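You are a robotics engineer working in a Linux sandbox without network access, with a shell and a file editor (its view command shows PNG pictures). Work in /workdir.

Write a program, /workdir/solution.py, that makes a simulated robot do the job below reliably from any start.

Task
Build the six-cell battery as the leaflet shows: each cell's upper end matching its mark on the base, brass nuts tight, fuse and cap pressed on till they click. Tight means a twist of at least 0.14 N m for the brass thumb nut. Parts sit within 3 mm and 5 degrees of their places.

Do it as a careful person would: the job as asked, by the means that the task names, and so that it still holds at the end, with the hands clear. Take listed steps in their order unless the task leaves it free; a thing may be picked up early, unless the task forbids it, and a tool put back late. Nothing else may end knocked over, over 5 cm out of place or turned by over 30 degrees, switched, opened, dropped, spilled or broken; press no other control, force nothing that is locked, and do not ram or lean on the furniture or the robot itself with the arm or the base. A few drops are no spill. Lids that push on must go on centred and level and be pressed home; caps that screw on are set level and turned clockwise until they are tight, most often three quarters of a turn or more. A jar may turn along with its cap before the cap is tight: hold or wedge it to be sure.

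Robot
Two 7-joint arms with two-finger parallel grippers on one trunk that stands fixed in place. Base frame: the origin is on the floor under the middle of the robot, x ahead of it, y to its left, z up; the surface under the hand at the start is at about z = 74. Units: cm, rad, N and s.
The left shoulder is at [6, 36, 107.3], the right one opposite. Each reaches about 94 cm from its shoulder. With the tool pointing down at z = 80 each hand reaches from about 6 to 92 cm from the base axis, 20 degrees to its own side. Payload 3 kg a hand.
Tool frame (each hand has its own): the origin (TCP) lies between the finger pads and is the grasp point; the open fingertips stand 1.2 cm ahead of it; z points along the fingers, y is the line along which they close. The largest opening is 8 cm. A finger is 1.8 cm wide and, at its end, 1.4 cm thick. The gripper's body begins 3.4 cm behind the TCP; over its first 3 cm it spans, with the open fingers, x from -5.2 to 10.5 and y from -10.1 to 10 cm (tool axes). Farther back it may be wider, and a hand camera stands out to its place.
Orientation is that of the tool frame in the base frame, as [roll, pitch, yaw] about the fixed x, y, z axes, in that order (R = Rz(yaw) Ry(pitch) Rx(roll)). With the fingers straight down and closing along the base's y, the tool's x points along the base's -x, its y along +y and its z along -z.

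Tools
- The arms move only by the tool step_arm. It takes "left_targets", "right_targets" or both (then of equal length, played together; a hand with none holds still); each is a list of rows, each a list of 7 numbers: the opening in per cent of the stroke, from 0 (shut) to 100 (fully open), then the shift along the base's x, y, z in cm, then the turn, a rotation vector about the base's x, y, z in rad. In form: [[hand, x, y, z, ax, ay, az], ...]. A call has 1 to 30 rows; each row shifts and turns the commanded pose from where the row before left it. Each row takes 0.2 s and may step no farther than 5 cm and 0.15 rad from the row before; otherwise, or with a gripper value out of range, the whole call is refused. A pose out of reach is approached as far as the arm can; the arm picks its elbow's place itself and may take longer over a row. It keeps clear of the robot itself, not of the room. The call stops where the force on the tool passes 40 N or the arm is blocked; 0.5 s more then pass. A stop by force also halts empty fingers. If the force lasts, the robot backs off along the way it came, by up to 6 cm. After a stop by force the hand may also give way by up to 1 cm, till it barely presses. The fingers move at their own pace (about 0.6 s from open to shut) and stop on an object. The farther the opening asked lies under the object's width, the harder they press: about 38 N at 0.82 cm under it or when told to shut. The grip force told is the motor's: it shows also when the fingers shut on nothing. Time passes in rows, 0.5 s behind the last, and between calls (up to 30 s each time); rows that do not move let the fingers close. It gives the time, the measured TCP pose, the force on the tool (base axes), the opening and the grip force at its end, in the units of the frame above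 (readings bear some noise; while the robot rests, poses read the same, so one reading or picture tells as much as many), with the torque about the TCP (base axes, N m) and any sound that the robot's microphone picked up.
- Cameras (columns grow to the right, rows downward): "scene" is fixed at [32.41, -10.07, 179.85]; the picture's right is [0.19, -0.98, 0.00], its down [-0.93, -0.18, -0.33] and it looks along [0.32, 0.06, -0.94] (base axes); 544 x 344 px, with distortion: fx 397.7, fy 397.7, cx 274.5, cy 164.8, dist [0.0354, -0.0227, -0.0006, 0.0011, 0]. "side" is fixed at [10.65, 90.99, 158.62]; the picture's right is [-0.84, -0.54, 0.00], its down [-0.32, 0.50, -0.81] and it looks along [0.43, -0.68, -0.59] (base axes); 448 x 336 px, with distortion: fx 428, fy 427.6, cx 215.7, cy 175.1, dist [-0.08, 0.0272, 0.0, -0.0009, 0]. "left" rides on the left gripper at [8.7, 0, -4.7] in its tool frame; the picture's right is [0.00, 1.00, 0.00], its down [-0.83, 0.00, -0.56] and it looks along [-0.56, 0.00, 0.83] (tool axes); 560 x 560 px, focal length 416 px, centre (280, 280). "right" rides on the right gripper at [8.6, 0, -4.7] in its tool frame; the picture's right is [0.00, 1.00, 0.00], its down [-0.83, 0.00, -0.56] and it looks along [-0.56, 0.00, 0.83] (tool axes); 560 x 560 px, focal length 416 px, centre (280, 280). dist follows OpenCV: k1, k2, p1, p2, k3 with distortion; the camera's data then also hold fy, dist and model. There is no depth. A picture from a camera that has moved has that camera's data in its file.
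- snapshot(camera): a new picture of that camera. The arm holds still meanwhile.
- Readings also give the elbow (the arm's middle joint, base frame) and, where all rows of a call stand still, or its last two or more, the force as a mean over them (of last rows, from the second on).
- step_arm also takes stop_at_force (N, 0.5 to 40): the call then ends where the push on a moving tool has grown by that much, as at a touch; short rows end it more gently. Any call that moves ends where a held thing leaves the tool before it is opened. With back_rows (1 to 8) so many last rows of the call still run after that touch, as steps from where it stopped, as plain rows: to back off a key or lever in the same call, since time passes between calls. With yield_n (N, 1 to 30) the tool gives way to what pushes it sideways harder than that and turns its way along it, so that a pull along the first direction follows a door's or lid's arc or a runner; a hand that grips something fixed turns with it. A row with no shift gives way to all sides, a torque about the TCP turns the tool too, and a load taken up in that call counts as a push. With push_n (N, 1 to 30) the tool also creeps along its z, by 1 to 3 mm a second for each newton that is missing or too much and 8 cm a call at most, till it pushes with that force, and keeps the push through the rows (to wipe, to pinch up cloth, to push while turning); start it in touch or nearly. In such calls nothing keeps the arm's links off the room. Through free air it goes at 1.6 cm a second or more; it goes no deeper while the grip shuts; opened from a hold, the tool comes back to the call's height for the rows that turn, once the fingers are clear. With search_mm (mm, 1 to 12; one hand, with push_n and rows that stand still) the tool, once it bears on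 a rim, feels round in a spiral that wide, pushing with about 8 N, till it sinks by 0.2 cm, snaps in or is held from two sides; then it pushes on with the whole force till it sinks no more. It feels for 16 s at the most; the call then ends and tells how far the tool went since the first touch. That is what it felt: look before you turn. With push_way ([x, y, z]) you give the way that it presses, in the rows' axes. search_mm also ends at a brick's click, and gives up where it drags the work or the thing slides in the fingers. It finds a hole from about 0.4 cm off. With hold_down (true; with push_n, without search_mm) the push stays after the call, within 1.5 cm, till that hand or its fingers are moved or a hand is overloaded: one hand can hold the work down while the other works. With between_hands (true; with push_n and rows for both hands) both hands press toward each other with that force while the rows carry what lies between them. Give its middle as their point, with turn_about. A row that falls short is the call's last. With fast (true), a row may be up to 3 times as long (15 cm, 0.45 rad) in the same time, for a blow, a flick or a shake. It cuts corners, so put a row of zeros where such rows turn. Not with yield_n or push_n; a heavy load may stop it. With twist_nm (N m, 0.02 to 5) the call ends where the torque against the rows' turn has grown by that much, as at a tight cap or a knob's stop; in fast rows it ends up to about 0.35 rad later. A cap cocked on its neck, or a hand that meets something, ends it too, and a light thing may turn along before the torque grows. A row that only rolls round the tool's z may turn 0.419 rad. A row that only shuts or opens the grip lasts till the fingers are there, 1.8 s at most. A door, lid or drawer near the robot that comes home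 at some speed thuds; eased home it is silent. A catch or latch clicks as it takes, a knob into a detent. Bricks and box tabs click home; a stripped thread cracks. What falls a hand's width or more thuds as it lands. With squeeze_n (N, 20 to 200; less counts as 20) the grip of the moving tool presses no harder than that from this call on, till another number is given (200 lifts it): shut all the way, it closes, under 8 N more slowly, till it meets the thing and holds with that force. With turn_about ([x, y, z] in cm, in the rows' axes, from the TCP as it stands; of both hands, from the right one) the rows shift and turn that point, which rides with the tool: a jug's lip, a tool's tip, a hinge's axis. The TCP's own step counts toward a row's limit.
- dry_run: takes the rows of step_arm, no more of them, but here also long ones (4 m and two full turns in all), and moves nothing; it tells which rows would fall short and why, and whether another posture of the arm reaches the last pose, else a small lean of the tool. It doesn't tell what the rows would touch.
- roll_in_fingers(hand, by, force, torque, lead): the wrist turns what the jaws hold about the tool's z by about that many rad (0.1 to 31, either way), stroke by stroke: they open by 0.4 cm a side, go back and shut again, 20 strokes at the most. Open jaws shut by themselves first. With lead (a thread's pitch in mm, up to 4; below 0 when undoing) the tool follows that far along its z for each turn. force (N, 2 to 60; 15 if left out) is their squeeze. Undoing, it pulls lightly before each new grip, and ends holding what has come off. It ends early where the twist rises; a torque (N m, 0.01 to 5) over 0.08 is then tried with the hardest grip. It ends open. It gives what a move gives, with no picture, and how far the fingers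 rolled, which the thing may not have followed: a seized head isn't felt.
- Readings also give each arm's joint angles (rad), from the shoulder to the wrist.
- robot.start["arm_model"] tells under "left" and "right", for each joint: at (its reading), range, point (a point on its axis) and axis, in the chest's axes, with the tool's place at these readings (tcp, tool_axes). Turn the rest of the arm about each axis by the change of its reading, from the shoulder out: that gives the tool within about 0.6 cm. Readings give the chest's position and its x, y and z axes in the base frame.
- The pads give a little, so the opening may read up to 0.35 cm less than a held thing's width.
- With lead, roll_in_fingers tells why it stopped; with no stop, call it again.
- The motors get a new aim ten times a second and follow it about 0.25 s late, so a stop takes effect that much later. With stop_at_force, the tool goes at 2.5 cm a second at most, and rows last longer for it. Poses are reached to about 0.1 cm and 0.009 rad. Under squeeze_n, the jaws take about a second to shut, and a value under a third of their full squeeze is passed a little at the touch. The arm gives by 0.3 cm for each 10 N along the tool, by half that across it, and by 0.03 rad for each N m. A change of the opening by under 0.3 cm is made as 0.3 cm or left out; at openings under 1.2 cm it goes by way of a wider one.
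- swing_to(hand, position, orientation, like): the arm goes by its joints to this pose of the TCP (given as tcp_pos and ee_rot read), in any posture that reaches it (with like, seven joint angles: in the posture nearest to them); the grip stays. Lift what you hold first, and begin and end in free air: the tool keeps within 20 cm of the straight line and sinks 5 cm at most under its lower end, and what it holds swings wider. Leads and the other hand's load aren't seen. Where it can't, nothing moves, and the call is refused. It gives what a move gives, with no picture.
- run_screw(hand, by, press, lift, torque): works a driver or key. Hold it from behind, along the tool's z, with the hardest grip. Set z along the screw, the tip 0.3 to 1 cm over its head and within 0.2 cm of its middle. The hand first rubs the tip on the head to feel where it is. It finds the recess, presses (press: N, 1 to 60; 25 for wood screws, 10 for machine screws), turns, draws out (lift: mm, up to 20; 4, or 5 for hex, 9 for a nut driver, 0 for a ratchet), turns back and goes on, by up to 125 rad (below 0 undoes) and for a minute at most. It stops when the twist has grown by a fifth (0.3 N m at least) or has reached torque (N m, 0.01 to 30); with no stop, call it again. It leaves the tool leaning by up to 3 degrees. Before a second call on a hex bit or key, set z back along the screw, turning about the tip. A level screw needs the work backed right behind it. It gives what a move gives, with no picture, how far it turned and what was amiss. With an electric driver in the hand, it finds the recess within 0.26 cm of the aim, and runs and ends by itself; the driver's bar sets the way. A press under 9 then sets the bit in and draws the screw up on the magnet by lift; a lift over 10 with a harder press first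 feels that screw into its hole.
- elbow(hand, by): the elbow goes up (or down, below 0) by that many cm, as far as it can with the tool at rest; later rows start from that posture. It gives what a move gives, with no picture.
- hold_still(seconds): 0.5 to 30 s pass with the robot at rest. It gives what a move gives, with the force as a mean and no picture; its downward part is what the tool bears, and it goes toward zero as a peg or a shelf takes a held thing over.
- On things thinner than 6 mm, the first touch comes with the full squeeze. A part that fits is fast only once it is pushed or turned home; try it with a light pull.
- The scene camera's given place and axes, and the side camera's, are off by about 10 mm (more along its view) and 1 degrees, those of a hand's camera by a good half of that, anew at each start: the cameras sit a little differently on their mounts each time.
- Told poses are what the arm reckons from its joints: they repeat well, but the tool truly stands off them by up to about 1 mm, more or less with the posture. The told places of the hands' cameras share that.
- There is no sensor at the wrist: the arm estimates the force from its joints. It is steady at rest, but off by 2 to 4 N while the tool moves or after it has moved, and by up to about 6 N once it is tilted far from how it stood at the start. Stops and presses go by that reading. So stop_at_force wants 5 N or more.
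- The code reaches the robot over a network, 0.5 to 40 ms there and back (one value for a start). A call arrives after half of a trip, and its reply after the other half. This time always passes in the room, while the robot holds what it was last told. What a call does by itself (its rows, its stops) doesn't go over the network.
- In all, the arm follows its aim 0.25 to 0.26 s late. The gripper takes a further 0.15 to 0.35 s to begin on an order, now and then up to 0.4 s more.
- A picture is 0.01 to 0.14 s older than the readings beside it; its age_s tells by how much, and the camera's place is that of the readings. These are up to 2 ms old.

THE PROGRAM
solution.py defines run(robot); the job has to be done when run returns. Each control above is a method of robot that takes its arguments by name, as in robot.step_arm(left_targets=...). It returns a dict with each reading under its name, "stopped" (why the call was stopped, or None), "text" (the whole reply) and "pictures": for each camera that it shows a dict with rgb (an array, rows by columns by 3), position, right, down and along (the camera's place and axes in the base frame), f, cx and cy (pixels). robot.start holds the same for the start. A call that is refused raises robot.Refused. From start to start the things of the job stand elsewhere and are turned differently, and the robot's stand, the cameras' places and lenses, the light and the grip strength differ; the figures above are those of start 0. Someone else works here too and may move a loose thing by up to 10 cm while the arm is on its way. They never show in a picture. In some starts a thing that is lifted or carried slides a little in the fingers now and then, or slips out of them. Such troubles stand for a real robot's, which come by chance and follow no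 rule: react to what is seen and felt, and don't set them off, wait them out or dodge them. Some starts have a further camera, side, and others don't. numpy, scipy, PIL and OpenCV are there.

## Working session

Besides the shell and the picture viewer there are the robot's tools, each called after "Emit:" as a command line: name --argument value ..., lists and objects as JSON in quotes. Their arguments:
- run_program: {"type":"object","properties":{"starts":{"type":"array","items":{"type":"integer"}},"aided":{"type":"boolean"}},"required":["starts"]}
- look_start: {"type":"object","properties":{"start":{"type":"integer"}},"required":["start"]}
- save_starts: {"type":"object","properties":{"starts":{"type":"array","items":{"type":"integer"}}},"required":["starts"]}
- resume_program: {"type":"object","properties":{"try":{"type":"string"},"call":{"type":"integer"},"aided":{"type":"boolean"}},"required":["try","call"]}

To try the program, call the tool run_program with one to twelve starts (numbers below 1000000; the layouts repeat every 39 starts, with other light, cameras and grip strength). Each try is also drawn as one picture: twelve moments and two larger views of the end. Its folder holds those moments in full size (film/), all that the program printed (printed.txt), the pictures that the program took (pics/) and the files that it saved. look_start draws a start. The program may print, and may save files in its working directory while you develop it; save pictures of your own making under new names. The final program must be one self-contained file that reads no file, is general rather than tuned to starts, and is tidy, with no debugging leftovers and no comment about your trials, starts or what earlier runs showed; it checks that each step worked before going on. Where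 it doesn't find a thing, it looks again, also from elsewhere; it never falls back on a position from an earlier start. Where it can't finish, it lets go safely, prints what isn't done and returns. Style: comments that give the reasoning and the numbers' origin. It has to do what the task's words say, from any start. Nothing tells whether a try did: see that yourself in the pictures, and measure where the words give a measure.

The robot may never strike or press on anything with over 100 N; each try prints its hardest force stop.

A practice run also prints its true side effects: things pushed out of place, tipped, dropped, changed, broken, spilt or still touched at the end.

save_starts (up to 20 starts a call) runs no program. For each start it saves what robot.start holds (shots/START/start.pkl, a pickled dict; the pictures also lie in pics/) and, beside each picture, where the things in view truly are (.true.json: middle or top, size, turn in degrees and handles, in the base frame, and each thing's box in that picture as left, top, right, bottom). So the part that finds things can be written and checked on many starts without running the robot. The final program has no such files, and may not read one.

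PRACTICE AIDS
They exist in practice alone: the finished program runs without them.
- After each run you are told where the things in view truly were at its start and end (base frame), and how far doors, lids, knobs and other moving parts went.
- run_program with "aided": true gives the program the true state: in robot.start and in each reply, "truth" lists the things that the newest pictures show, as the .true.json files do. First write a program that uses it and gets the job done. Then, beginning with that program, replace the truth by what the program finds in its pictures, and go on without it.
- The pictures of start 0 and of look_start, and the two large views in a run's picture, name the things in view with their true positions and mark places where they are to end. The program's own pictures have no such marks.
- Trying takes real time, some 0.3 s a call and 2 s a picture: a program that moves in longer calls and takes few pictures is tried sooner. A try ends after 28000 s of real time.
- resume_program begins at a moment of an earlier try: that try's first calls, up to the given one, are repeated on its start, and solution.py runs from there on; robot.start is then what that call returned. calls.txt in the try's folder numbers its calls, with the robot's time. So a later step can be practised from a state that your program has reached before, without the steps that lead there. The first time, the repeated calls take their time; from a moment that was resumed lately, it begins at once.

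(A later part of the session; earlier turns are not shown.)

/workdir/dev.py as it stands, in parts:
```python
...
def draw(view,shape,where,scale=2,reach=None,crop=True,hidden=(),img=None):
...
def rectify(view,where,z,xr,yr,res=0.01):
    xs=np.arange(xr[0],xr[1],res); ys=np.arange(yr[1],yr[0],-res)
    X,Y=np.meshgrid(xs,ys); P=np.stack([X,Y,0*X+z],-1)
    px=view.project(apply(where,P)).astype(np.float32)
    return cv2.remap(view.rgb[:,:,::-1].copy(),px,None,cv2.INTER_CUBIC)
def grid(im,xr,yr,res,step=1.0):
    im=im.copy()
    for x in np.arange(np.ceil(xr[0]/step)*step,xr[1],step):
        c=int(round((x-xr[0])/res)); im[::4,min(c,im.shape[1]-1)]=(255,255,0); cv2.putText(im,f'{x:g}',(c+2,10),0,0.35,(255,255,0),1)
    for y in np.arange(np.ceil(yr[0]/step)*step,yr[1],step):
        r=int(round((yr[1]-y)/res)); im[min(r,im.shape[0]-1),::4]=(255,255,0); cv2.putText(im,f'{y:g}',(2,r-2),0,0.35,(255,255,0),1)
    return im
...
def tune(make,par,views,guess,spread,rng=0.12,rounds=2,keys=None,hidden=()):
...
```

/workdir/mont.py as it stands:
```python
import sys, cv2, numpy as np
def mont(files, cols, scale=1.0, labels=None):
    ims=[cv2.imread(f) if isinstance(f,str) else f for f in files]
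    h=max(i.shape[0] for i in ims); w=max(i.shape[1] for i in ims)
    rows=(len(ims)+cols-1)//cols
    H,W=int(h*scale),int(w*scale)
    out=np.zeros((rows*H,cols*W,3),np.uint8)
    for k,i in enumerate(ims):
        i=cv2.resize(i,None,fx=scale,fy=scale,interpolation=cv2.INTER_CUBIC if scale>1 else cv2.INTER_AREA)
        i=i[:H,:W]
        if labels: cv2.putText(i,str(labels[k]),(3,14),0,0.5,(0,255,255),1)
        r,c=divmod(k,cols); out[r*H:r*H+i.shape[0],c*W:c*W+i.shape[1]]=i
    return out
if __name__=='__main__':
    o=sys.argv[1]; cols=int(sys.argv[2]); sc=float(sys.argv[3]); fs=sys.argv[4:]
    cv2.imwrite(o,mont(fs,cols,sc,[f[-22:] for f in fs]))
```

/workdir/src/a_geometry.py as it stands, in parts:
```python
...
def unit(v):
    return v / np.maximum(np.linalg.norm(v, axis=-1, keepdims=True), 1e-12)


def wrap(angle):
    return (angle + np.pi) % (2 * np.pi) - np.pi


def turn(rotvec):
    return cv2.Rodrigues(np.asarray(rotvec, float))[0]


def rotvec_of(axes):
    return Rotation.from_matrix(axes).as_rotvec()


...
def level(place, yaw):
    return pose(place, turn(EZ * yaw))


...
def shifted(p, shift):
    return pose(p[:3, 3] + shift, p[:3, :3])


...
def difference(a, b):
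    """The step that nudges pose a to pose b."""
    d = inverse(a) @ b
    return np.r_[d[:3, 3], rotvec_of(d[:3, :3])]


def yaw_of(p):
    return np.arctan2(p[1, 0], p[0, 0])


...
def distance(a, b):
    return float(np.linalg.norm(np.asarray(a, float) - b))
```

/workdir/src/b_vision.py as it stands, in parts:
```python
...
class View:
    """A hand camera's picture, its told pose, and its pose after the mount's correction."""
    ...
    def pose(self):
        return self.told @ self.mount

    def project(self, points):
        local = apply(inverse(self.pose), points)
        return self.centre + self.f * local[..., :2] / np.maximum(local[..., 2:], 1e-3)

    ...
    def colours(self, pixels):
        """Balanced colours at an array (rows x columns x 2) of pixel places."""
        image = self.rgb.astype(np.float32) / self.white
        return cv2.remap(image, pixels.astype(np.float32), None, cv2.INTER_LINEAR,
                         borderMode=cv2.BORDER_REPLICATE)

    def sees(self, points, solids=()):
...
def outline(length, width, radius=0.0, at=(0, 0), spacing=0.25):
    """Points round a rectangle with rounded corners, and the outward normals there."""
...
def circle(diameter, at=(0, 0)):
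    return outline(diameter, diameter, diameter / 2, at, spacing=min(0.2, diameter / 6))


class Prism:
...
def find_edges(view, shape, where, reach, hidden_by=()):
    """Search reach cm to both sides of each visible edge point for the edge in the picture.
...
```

View /workdir/tmp/a.png

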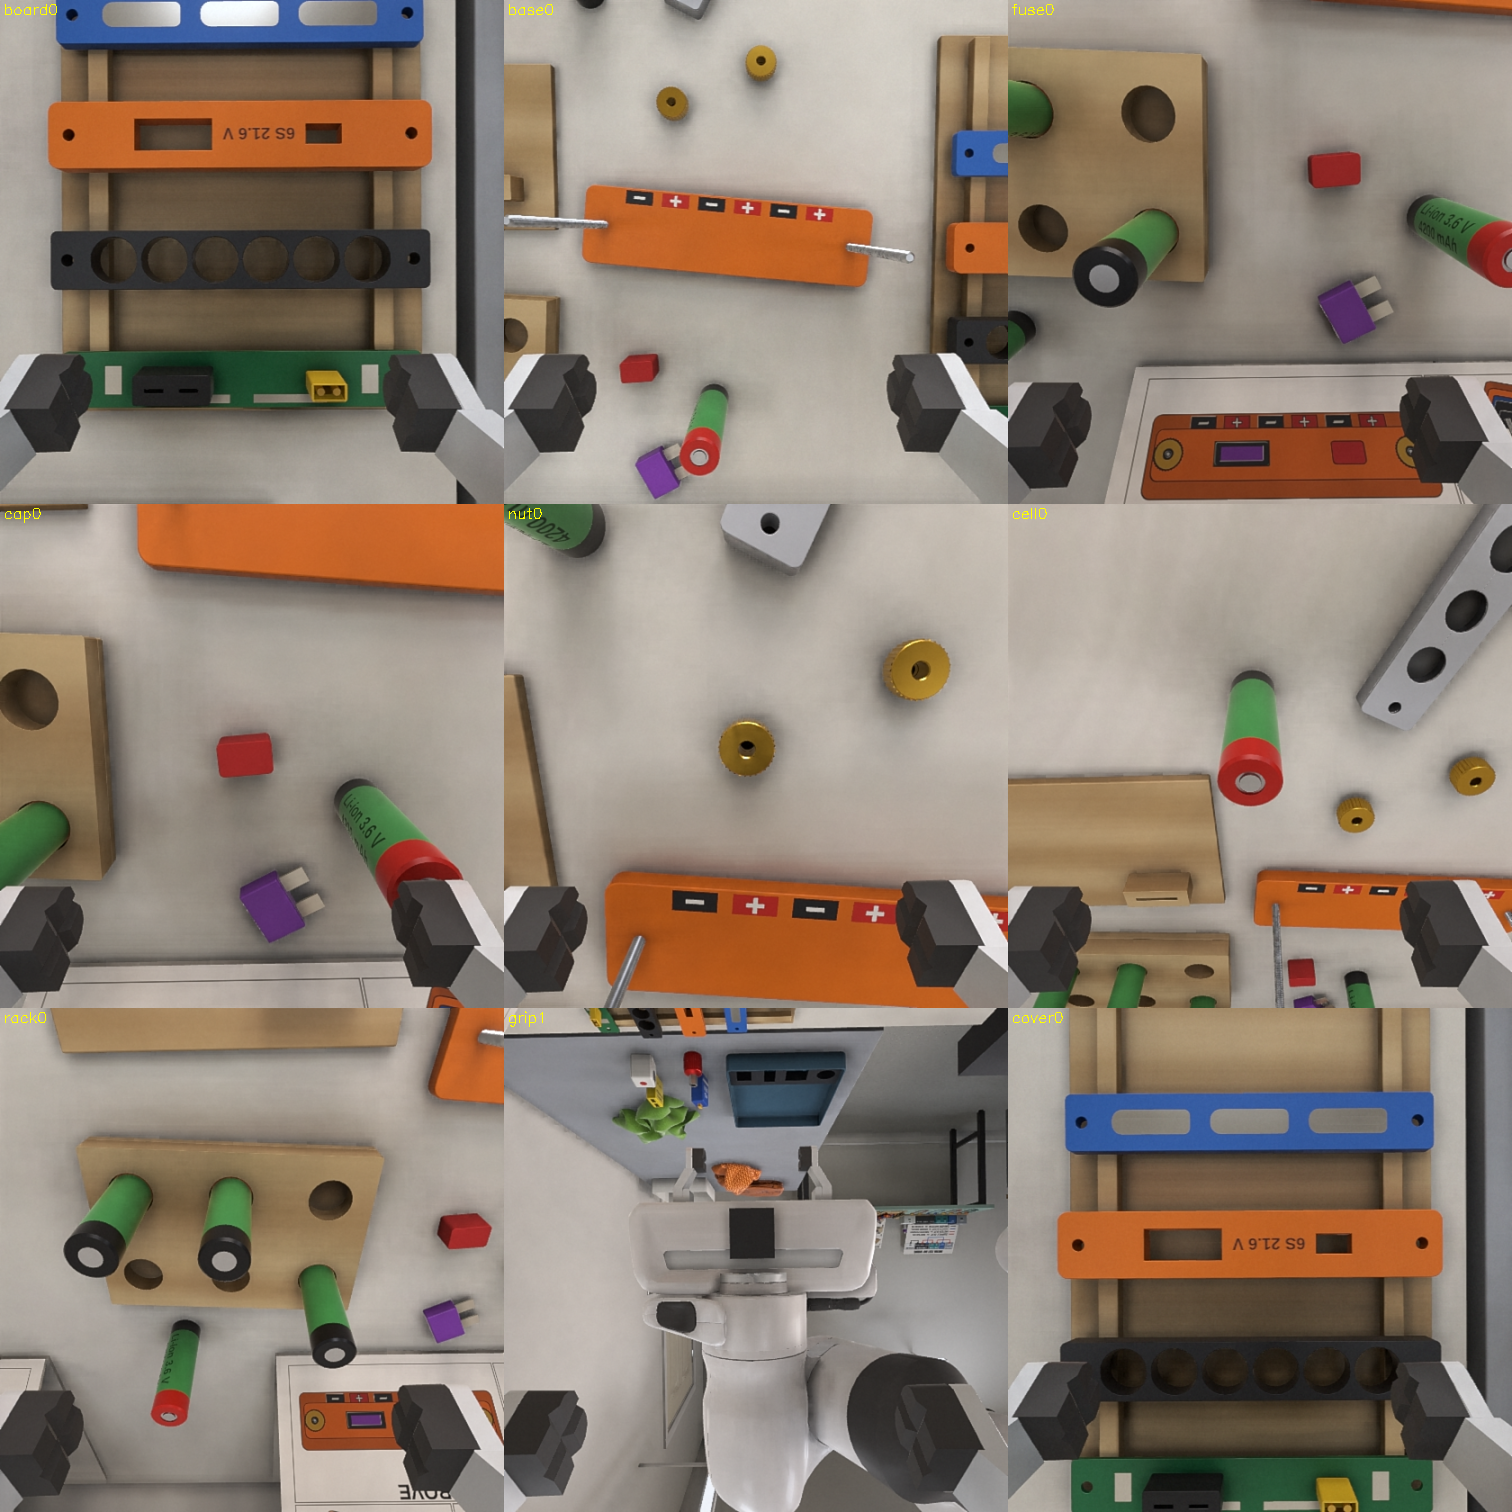

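```bash
cd /workdir && python3 - <<'E'
import json,glob,numpy as np,cv2
from mont import mont
ims=[]
col={'battery base':(0,128,255),'link strip':(255,0,0),'black cell holder':(0,0,0),'grey cell holder':(150,150,150),'contact board':(0,120,0),'battery cover':(0,180,255),'lithium cell':(0,0,255),'brass thumb nut':(0,200,200),'purple fuse':(200,0,150),'red socket cap':(100,100,255)}
import pickle
T={}
for s in range(39):
    th={}
    for f in glob.glob(f'shots/{s}/pics/*.true.json'):
        for t in json.load(open(f))['things']: th[(t['name'],tuple(t['centre']))]=t
    T[s]=list(th.values())
    im=np.full((210,290,3),255,np.uint8)
    px=lambda x,y:(int((50-y)*3),int((98-x)*3))
    for t in th.values():
        x,y,z=t['centre'];L,W,H=t['size'];a=np.radians(t['yaw'])
        if 'fuse' in t['name']: W=3.2
        c=np.array([[1,1],[1,-1],[-1,-1],[-1,1]])*[L/2,W/2]@np.array([[np.cos(a),np.sin(a)],[-np.sin(a),np.cos(a)]])+[x,y]
        cc=col[t['name']]
        if 'lithium' in t['name'] and t['tilt']>90: cc=(0,200,0)
        cv2.fillPoly(im,[np.array([px(*p) for p in c])],cc)
    cv2.putText(im,f'{s} n={len(th)}',(3,14),0,0.5,(0,0,0),1); cv2.rectangle(im,(0,0),(289,209),(0,0,0))
    ims.append(im)
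pickle.dump(T,open('tmp/truth.pkl','wb'))
cv2.imwrite('tmp/a.png',mont(ims,6))
E
```

```text
(no output)
```

View /workdir/tmp/a.png

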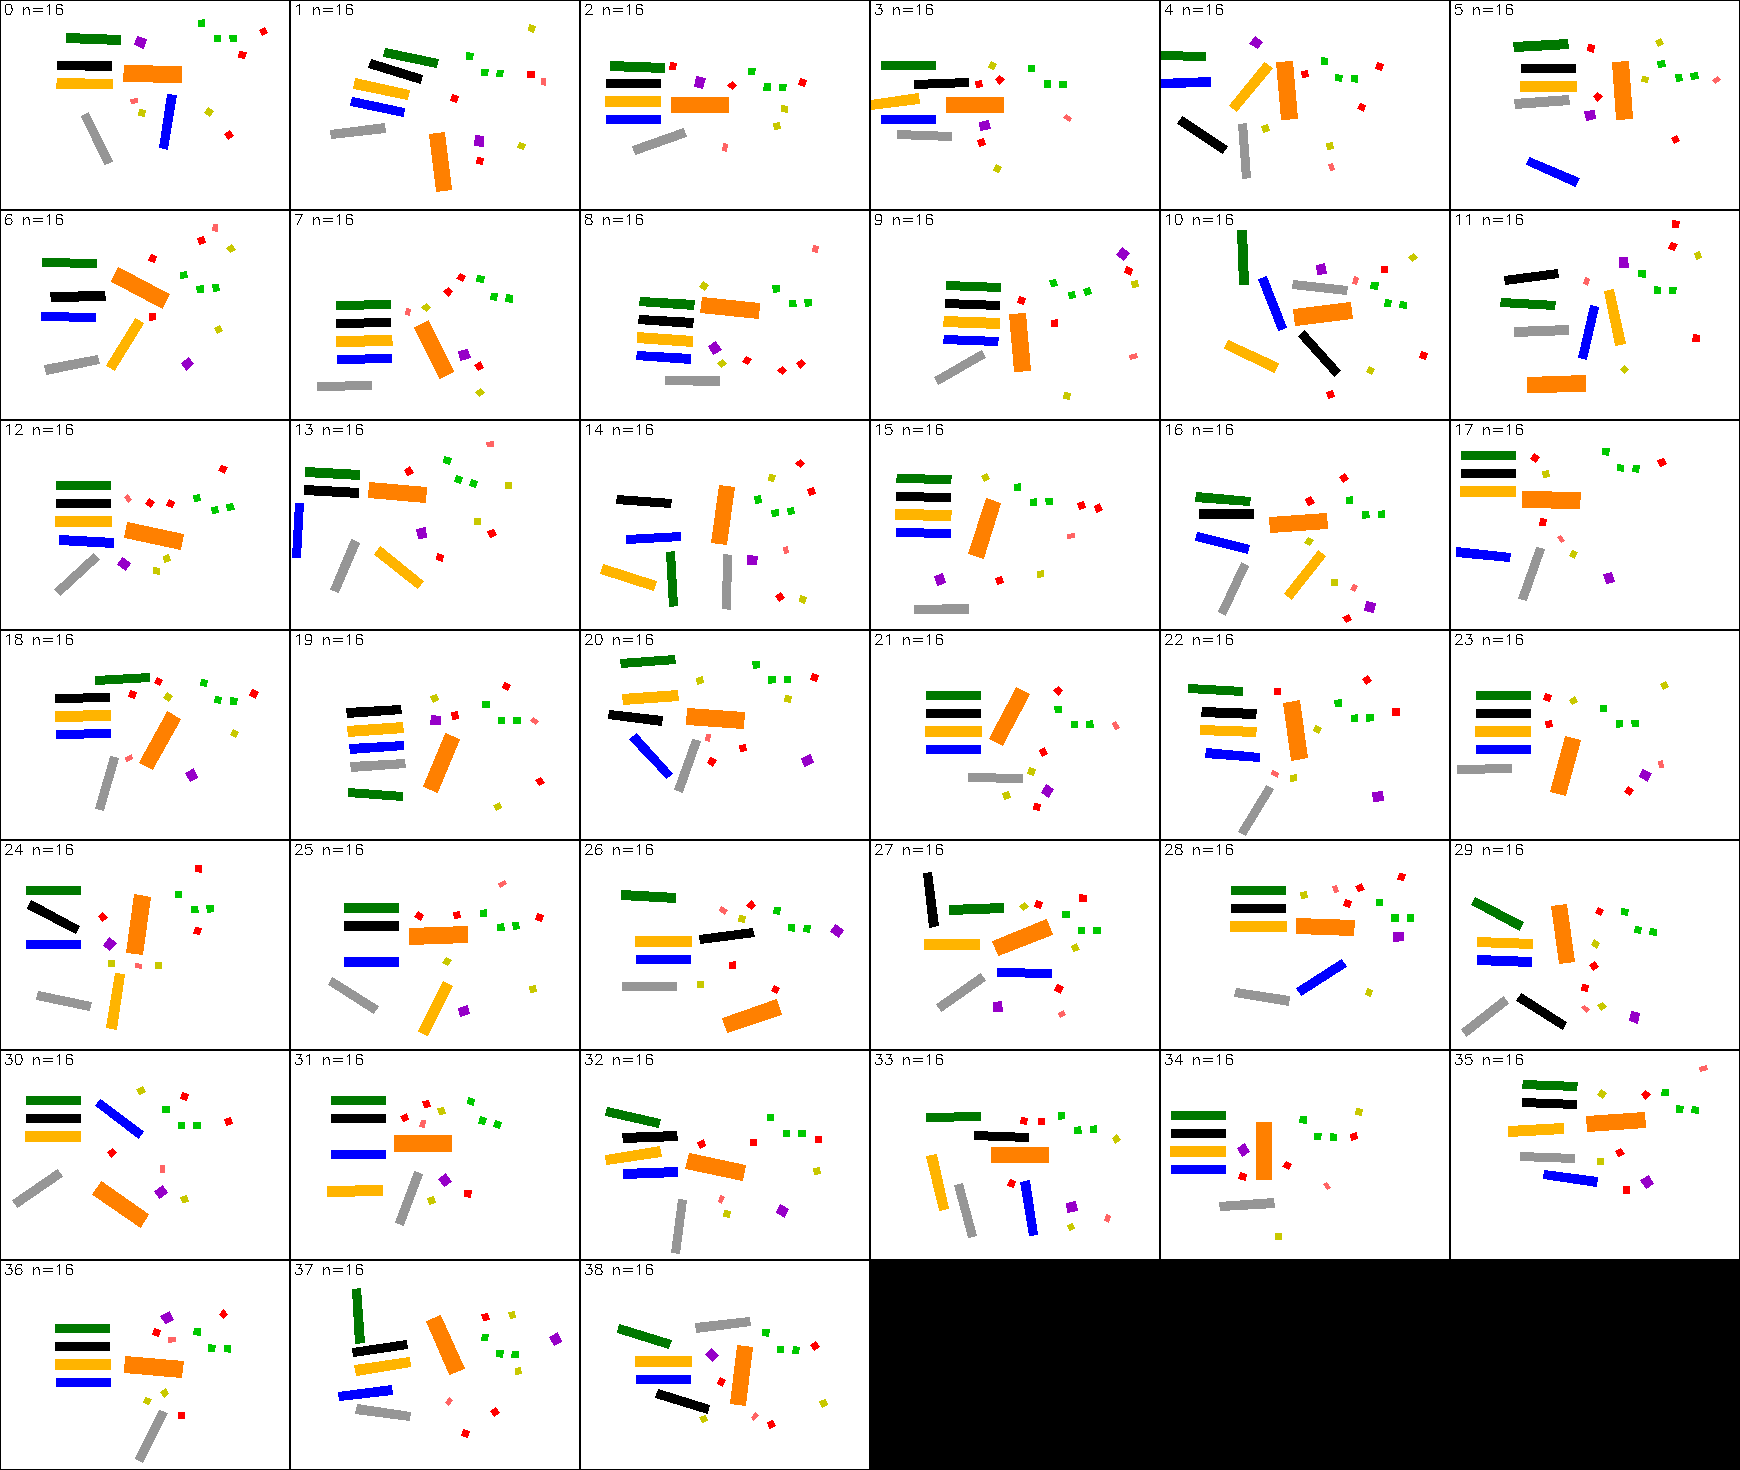

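```bash
cd /workdir && cat > t2.py <<'E'
from dev import *
M=pickle.load(open('tmp/mount36.pkl','rb'))
P4=pickle.load(open('runs/004_start36/pics.pkl','rb')); D={p[0]:View(p[2],M[p[1]]) for p in P4}
print({p[0]:p[1] for p in P4})
L=[D[k] for k in D if k[:-1] in('link','cover','black','board')]
def holes(d): return [circle(d,(x,0)) for x in(-8.2,8.2)]
def link(L=18,W=2.8,H=0.6,r=0.3,hd=0.58,pl=3.8,pw=1.2,rp=0.4): return [Prism('blue',L,W,0,H,r,rims=holes(hd)+[outline(pl,pw,rp,(x,0)) for x in(-4.8,0,4.8)])]
def black(L=18,W=2.8,H=1.2,r=0.3,hd=0.58,cd=2.2): return [Prism('black',L,W,0,H,r,rims=holes(hd)+[circle(cd,(x,0)) for x in np.arange(-6,6.1,2.4)])]
def grey(L=18,W=2.8,H=1.2,r=0.3,hd=0.58,cd=1.6): return [Prism('grey',L,W,0,H,r,rims=holes(hd)+[circle(cd,(x,0)) for x in np.arange(-6,6.1,2.4)])]
def cover(L=18.4,W=3.2,H=1.0,r=0.5,hd=0.58,sx=-4,sl=1.7,sw=.95,bx=3.2,bl=3.7,bw=1.5): return [Prism('orange',L,W,0,H,r,rims=holes(hd)+[outline(sl,sw,0,(sx,0)),outline(bl,bw,0,(bx,0))])]
def board(L=18,W=2.8,H=0.16,r=0.3,hd=0.58,sx=-4,sl=1.56,sw=.8,sh=2.0,bx=3.2,bl=3.6,bw=1.4,bh=1.6,wx=6.4,wl=.8,ww=1.4,kx=.8,kl=.9,kw=.17):
    return [Prism('green',L,W,0,H,r,rims=holes(hd)+[outline(wl,ww,0,(x,0)) for x in(-wx,wx)]),Prism('brass',sl,sw,H,sh,0,(sx,0),spacing=.12),Prism('black',bl,bw,H,bh,0,(bx,0),spacing=.12)]
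import inspect
def defaults(f): return {k:v.default for k,v in inspect.signature(f).parameters.items()}
S=[.5,.5,.5,.02,.02,.05]
ims=[]
for f,c,yaw,V in [(link,[57.1,22.3,75.5],-90,L),(cover,[63.1,22.4,75.5],-90,L),(black,[69.1,22.4,75.5],-90,L),(board,[75.1,22.4,75.5],-90,L),(grey,[39.3,-.4,74.1],153,[D['grey0'],D['cell0'],D['nut0']])]:
    par,w=tune(f,defaults(f),V,level(c,yaw*DEG),S,rounds=2)
    v=max(V,key=lambda v:(find_edges(v,f(**par),w,.05)[:,7]>.25).sum())
    ims.append(draw(v,f(**par),w,3))
cv2.imwrite('tmp/a.png',mont(ims[:4],1))
E
time python3 t2.py
```

```text
{'link0': 'left', 'cover0': 'left', 'black0': 'left', 'board0': 'left', 'link1': 'left', 'cover1': 'left', 'black1': 'left', 'board1': 'left', 'board2': 'left', 'board3': 'left', 'base0': 'left', 'base1': 'left', 'base2': 'left', 'base3': 'left', 'grey0': 'left', 'fuse0': 'right', 'cap0': 'right', 'nut0': 'right', 'cell0': 'right', 'rack0': 'right', 'grip0': 'right', 'grip1': 'right', 'grip2': 'right'}
{'L': 17.99, 'W': 2.8, 'H': 0.6, 'r': 0.34, 'hd': 0.56, 'pl': 3.85, 'pw': 1.22, 'rp': 0.54} q 0.85 cost 0.367 [57.106 22.38  75.386] [  0.325  -0.413 -89.947]
{'L': 18.38, 'W': 3.2, 'H': 0.97, 'r': 0.52, 'hd': 0.56, 'sx': -4.13, 'sl': 1.71, 'sw': 0.95, 'bx': 3.07, 'bl': 3.76, 'bw': 1.52} q 0.88 cost 0.27 [63.109 22.388 75.425] [  0.189  -0.175 -89.938]
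{'L': 17.94, 'W': 2.79, 'H': 1.15, 'r': 0.31, 'hd': 0.56, 'cd': 2.17} q 0.86 cost 0.392 [69.108 22.405 75.454] [  0.226  -0.256 -89.93 ]
{'L': 17.99, 'W': 2.78, 'H': 0.12, 'r': 0.25, 'hd': 0.54, 'sx': -4.02, 'sl': 1.58, 'sw': 0.82, 'sh': 1.88, 'bx': 3.2, 'bl': 3.57, 'bw': 1.38, 'bh': 1.62, 'wx': 6.42, 'wl': 0.86, 'ww': 1.43, 'kx': 0.62, 'kl': 0.72, 'kw': -0.01} q 0.78 cost 0.47 [75.106 22.411 75.529] [  0.294  -0.208 -89.906]
{'L': 17.93, 'W': 2.78, 'H': 1.21, 'r': 0.34, 'hd': 0.54, 'cd': 1.56} q 0.76 cost 0.33 [39.346 -0.31  74.073] [ -0.21    1.648 153.316]
real	4m16.102s
user	3m3.503s
sys	1m10.411s
```

View /workdir/tmp/a.png

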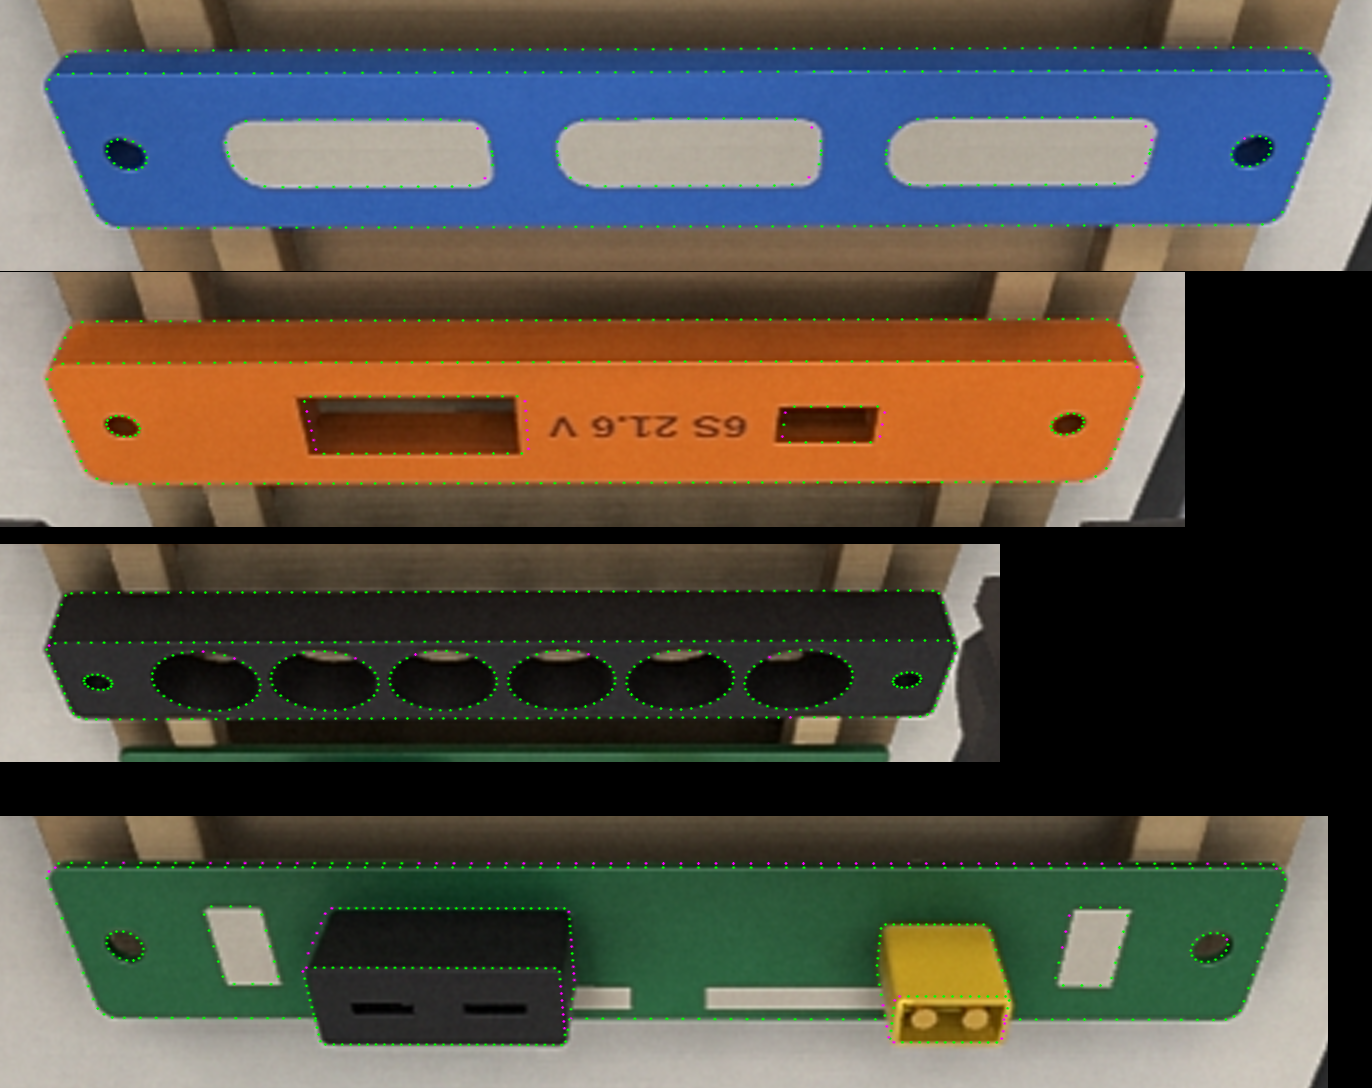

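```bash
cd /workdir && python3 - <<'E'
s=open('src/b_vision.py').read()
s=s.replace("""        image = self.rgb.astype(np.float32) / self.white
        return cv2.remap(image, pixels.astype(np.float32), None, cv2.INTER_LINEAR,
                         borderMode=cv2.BORDER_REPLICATE)
""","""        return cv2.remap(self.rgb, pixels.astype(np.float32), None, cv2.INTER_LINEAR,
                         borderMode=cv2.BORDER_REPLICATE) / self.white
""")
open('src/b_vision.py','w').write(s)
E
cat > t3.py <<'E'
from dev import *
M=pickle.load(open('tmp/mount36.pkl','rb'))
P4=pickle.load(open('runs/004_start36/pics.pkl','rb')); D={p[0]:View(p[2],M[p[1]]) for p in P4}
ims=[]
def crop(v,c,r=2.6,s=5):
    p=v.project(np.array(c,float)); k=r*v.f/distance(c,v.pose[:3,3])
    a=np.maximum(p-k,0).astype(int); b=(p+k).astype(int)
    return cv2.resize(v.rgb[a[1]:b[1],a[0]:b[0],::-1],(400,400),interpolation=cv2.INTER_CUBIC)
for n,c,r in [('fuse0',[78.8,-5.7,74.4],2.6),('cap0',[78.8,-5.7,74.4],2.6),('rack0',[78.8,-5.7,74.4],2.6),('cap0',[71.4,-7.3,74.8],2),('rack0',[71.4,-7.3,74.8],2),('nut0',[53.7,-4.9,74.6],1.6),('cell0',[51,0.9,74.6],1.6),('cell0',[46.2,-10.5,78.5],4)]:
    ims.append(crop(D[n],c,r))
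xr,yr=(-2,2),(-2,2)
for n,c,yaw,z in [('fuse0',[78.8,-5.7,74],29,.9),('fuse0',[78.8,-5.7,74],29,.45),('cap0',[71.4,-7.3,74],94,1.6),('cell0',[46.2,-10.5,74],0,6.9)]:
    ims.append(grid(rectify(D[n],level(c,yaw*DEG),z,xr,yr,.01),xr,yr,.01,.5))
cv2.imwrite('tmp/a.png',mont(ims,4))
E
python3 t3.py
```

```text
(no output)
```

View /workdir/tmp/a.png

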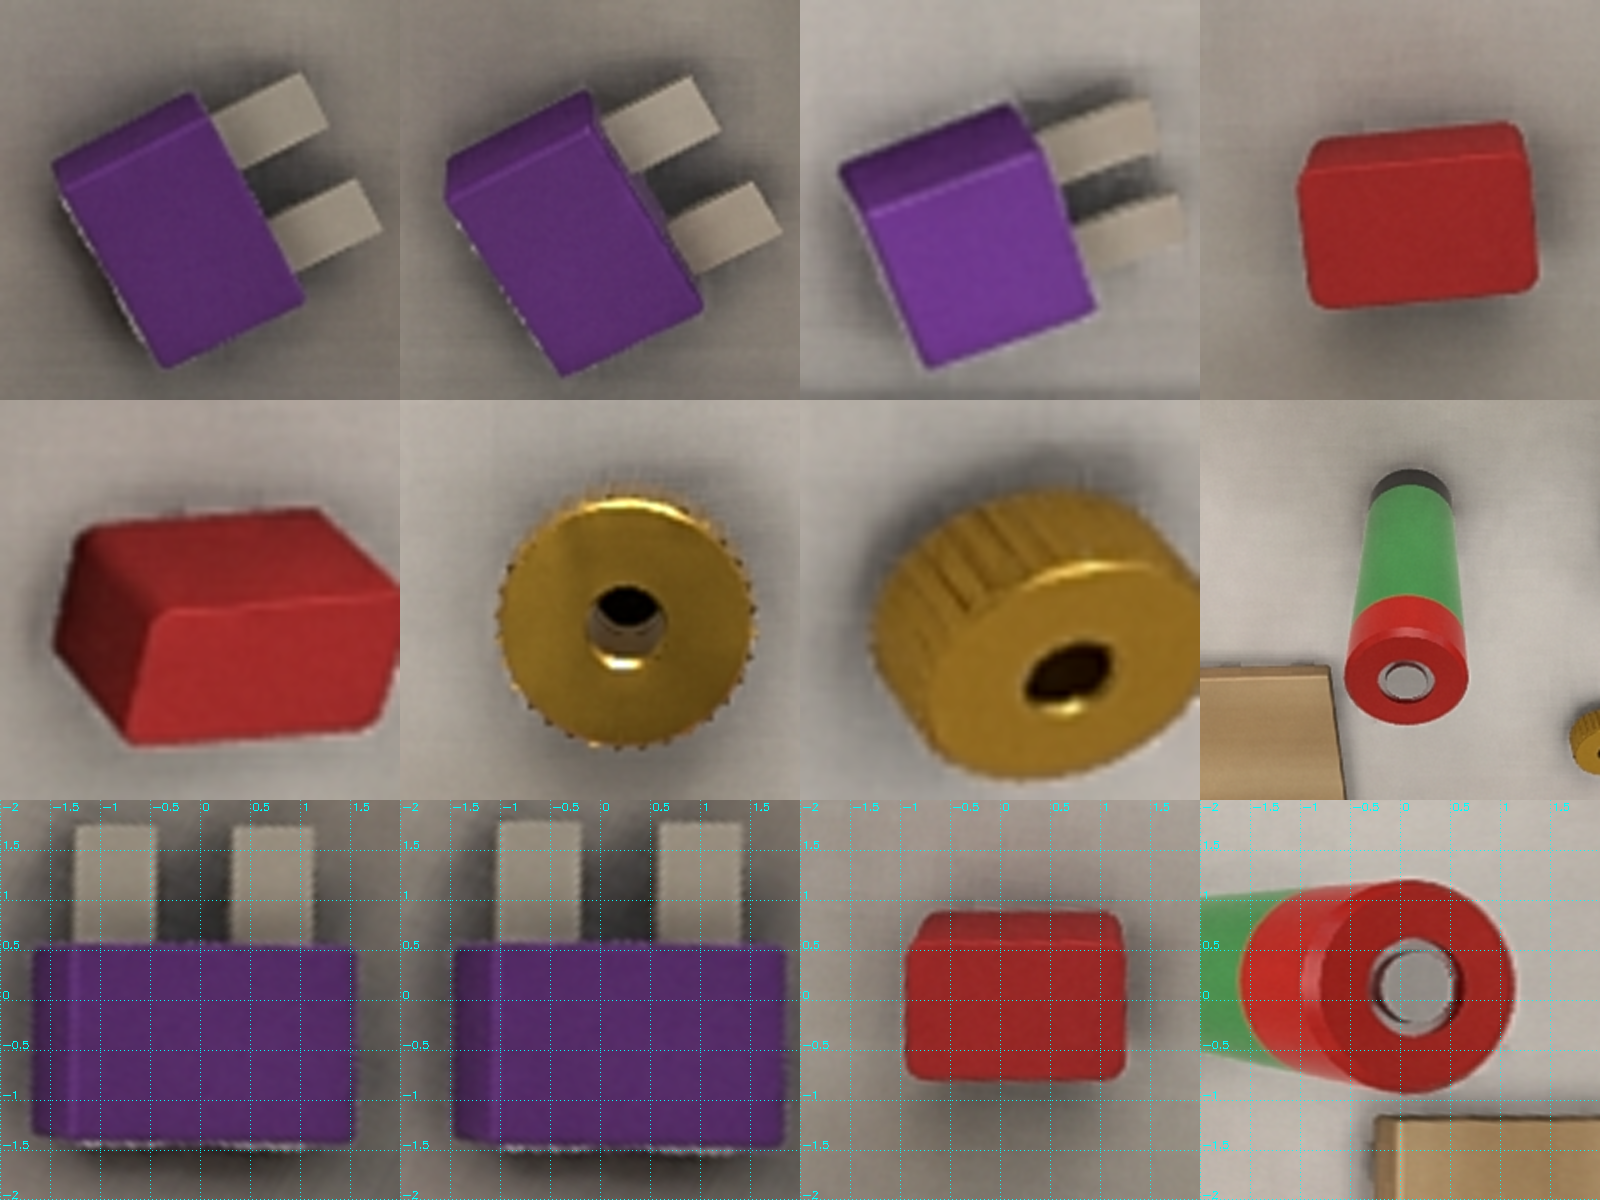

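```bash
cd /workdir && cat > src/c_parts.py <<'E'
# ---------------------------------------------------------------------------
# The kit, as measured in close-up pictures. In each part's frame z is up from its
# underside, and x runs from the battery's + end to its - end.
# ---------------------------------------------------------------------------

POST_X, POST_TOP = 8.2, 10.8
CELL_X = np.arange(6) * 2.4 - 6
SOCKET_X, FUSE_X = -4.0, 3.2
POST_HOLES = [circle(0.56, (x, 0)) for x in (-POST_X, POST_X)]


def cell_shape(bottom, top):
    return [rod(bottom, 2.1, 0, 1.0), rod('green', 2.1, 1.0, 6.0), rod(top, 2.1, 6.0, 6.9, rims=[circle(0.95)])]


SHAPES = {
    'base': [Prism('orange', 19.2, 5.2, 0, 0.8, 0.6, rims=[outline(1.8, 0.9, 0, (x, -2.0)) for x in CELL_X]),
             *[rod('metal', 0.5, 0.8, POST_TOP - 0.1, (x, 0)) for x in (-POST_X, POST_X)]],
    'link strip': [Prism('blue', 18, 2.8, 0, 0.6, 0.3,
                         rims=POST_HOLES + [outline(3.8, 1.2, 0.45, (x, 0)) for x in (-4.8, 0, 4.8)])],
    'black holder': [Prism('black', 18, 2.8, 0, 1.2, 0.3,
                           rims=POST_HOLES + [circle(2.17, (x, 0)) for x in CELL_X])],
    'grey holder': [Prism('grey', 18, 2.8, 0, 1.2, 0.3,
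                          rims=POST_HOLES + [circle(1.58, (x, 0)) for x in CELL_X])],
    'contact board': [Prism('green', 18, 2.8, 0.1, 0.26, 0.3,
                            rims=POST_HOLES + [outline(0.84, 1.4, 0, (x, 0)) for x in (-6.4, 6.4)]),
                      Prism('brass', 1.58, 0.82, 0.26, 2.0, 0, (SOCKET_X, 0), spacing=0.15),
                      Prism('black', 3.6, 1.4, 0.26, 1.75, 0, (FUSE_X, 0))],
    'cover': [Prism('orange', 18.4, 3.2, 0, 1.0, 0.5,
                    rims=POST_HOLES + [outline(1.72, 0.95, 0, (SOCKET_X, 0)), outline(3.76, 1.52, 0, (FUSE_X, 0))])],
    'plus cell': cell_shape('black', 'red'),
    'minus cell': cell_shape('red', 'black'),
    'nut': [Prism('brass', 2.0, 2.0, 0, 1.2, 1.0, rims=[circle(0.6)], spacing=0.12)],
    'cap': [Prism('red', 2.2, 1.4, 0, 1.6, 0.2, spacing=0.12)],
    # The fuse is described lying flat, with its blades along +y.
    'fuse': [Prism('purple', 2.9, 2.0, 0, 0.9, 0, (0, -0.6), spacing=0.15),
             *[Prism('metal', 0.8, 1.2, 0.39, 0.51, 0, (x, 1.0), spacing=0.15) for x in (-0.8, 0.8)]],
}


E
cat > src/d_arm.py <<'E'
# ---------------------------------------------------------------------------
# The arms
# ---------------------------------------------------------------------------

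DOWN = np.diag([-1.0, 1.0, -1.0])
STROKE = 8.0
CAMERA = np.array([8.7, 0, -4.7])


def tool_axes(yaw, lean=(0, 0, 0)):
    """Fingers down and turned by yaw, then leant by a level rotation vector."""
    return turn(lean) @ turn(EZ * yaw) @ DOWN


def lean_toward(bearing, angle):
    """The lean that points the fingers by an angle toward a bearing."""
    return angle * np.array([np.sin(bearing), -np.cos(bearing), 0])


def yaw_and_lean(axes):
    swing = np.cross(-EZ, axes[:, 2])
    lean = unit(swing) * np.arccos(np.clip(-axes[2, 2], -1, 1))
    return yaw_of(turn(-lean) @ axes @ DOWN), lean


class Rig:
    """The robot and its newest readings."""

    def __init__(self, robot):
        self.robot, self.readings, self.heard = robot, dict(robot.start), ''

    def call(self, tool, **arguments):
        reply = getattr(self.robot, tool)(**arguments)
        self.readings.update(reply)
        self.heard += reply['text']
        log('   ', tool, {k: (len(v) if 'targets' in k else v) for k, v in arguments.items()}, brief(reply))  #DBG
        return reply


class Arm:
    def __init__(self, rig, side):
        self.rig, self.side = rig, side
        self.sign = 1 if side == 'left' else -1
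        self.shoulder = np.array([6, 36 * self.sign, 107.3])
        self.aim = self.pose
        self.opening = STROKE
        self.mount = np.eye(4)

    def reading(self, name):
        return np.array(self.rig.readings[f'{self.side}_{name}'])

    @property
    def pose(self):
        return pose(self.reading('tcp_pos'), Rotation.from_euler('xyz', self.reading('ee_rot')).as_matrix())

    @property
    def width(self):
        return float(self.reading('width'))

    def bearing(self, place):
        return np.arctan2(*(place - self.shoulder)[1::-1])

    def wrist_turn(self, target):
        """How far the last joint stands from the middle of its range, near enough.

        That middle is 45 degrees inward of the line from the shoulder."""
        return wrap(yaw_and_lean(target[:3, :3])[0] - self.bearing(target[:3, 3]) + self.sign * 45 * DEG)

    def path(self, start, end, pace=4.5):
        """Poses from start to end, a row apart; the wrist turns through its range's middle."""
        (yaw, lean), (_, last_lean) = yaw_and_lean(start[:3, :3]), yaw_and_lean(end[:3, :3])
        swing = (self.wrist_turn(end) - self.wrist_turn(start)
                 + self.bearing(end[:3, 3]) - self.bearing(start[:3, 3]))
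        shift = end[:3, 3] - start[:3, 3]
        count = int(max(np.linalg.norm(shift) / pace, (abs(swing) + distance(lean, last_lean)) / 0.14)) + 1
        return [pose(start[:3, 3] + s * shift, tool_axes(yaw + s * swing, lean + s * (last_lean - lean)))
                for s in np.arange(1, count + 1) / count]

    def rows(self, poses):
        return [[100 * self.opening / STROKE, *map(float, b[:3, 3] - a[:3, 3]),
                 *map(float, rotvec_of(b[:3, :3] @ a[:3, :3].T))] for a, b in zip([self.aim, *poses], poses)]

    def follow(self, poses, **options):
        """Play poses row by row. True if nothing stopped the arm on the way."""
        for k in range(0, len(poses), 30):
            rows = self.rows(poses[k:k + 30])
            reply = self.rig.call('step_arm', **{self.side + '_targets': rows}, **options)
            self.aim = poses[k:k + 30][-1]
            # After a stop, or short of a far pose, the robot's own aim is where it stands.
            miss = difference(self.aim, self.pose)
            if reply['stopped'] or np.linalg.norm(miss[:3]) > 0.6 or np.linalg.norm(miss[3:]) > 0.06:
                self.aim = self.pose
                return False
        return True

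    def move(self, *targets, pace=4.5, **options):
        poses = [self.aim]
        for target in targets:
            poses += self.path(poses[-1], target, pace)
        return self.follow(poses[1:], **options)

    def grip(self, opening, **options):
        self.opening = float(np.clip(opening, 0, STROKE))
        self.follow([self.aim], **options)
        return self.width

    def look(self):
        picture = self.rig.robot.snapshot(camera=self.side)['pictures'][self.side]
        view = View(picture, self.mount)
        keep(self, picture)  #DBG
        return view


E
cat > src/_dbg.py <<'E'
import pickle as _pickle, time as _time, re as _re
np.set_printoptions(precision=3, suppress=True, linewidth=200)
_T0 = _time.time()
_KEPT = []
def log(*a):
    with open('log.txt', 'a') as f:
        print(f'{_time.time()-_T0:6.1f}', *a, file=f)
def brief(r):
    t = r.get('text', '')
    extra = [l for l in t.split('\n') if not _re.match(r'(left|right)[_ ]|time_s|chest', l)]
    return f"t={r.get('time_s')} " + ' '.join(f"{s[0].upper()}{r.get(s+'_tcp_pos')} F{r.get(s+'_ft_force')} w{r.get(s+'_width')}" for s in ('left', 'right')) + ' | ' + ' / '.join(extra)[:700]
def keep(arm, picture):
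    _KEPT.append(dict(side=arm.side, pic={k: v for k, v in picture.items() if k != 'rgb'}, tool=arm.pose, width=arm.width, mount=arm.mount.copy()))
    _pickle.dump(_KEPT, open('kept.pkl', 'wb'))
    log('    picture', len(_KEPT) - 1, arm.side)


E
cat > build.py <<'E'
import sys,glob
# python3 build.py [experiment.py] [--final]
final='--final' in sys.argv
args=[a for a in sys.argv[1:] if not a.startswith('--')]
parts=[open(f).read() for f in sorted(glob.glob('/workdir/src/[a-y]_*.py'))]
tail=open(args[0]).read() if args else open('/workdir/src/z_run.py').read()
if not final: parts.insert(1,open('/workdir/src/_dbg.py').read())
s=''.join(p.rstrip('\n')+'\n\n\n' for p in parts)+tail
if final: s=''.join(l for l in s.splitlines(True) if not l.rstrip().endswith('#DBG'))
open('/workdir/solution.py','w').write(s)
compile(s,'solution.py','exec'); print(len(s.splitlines()),'lines')
E
mkdir -p exp; cat > exp/survey.py <<'E'
def camera_at(place, yaw, pitch):
    axes = tool_axes(yaw, lean_toward(yaw, pitch))
    return pose(np.array(place) - axes @ CAMERA, axes)

def run(robot):
    rig = Rig(robot)
    arms = [Arm(rig, 'left'), Arm(rig, 'right')]
    log(robot.start['text'])
    for arm in arms[::-1]:
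        arm.move(shifted(arm.aim, EZ * max(0, 108 - arm.aim[2, 3])), pose([40, 50 * arm.sign, 110], DOWN))
    for arm in arms:
        for x, y in [(38, 36), (54, 36), (54, 18), (38, 18), (38, 0), (54, 0)]:
            arm.move(camera_at([x, (y + 4) * arm.sign, 116], 0, -16 * DEG))
            arm.look()
        arm.move(pose([40, 50 * arm.sign, 110], DOWN))
E
python3 build.py exp/survey.py
```

```text
543 lines
```

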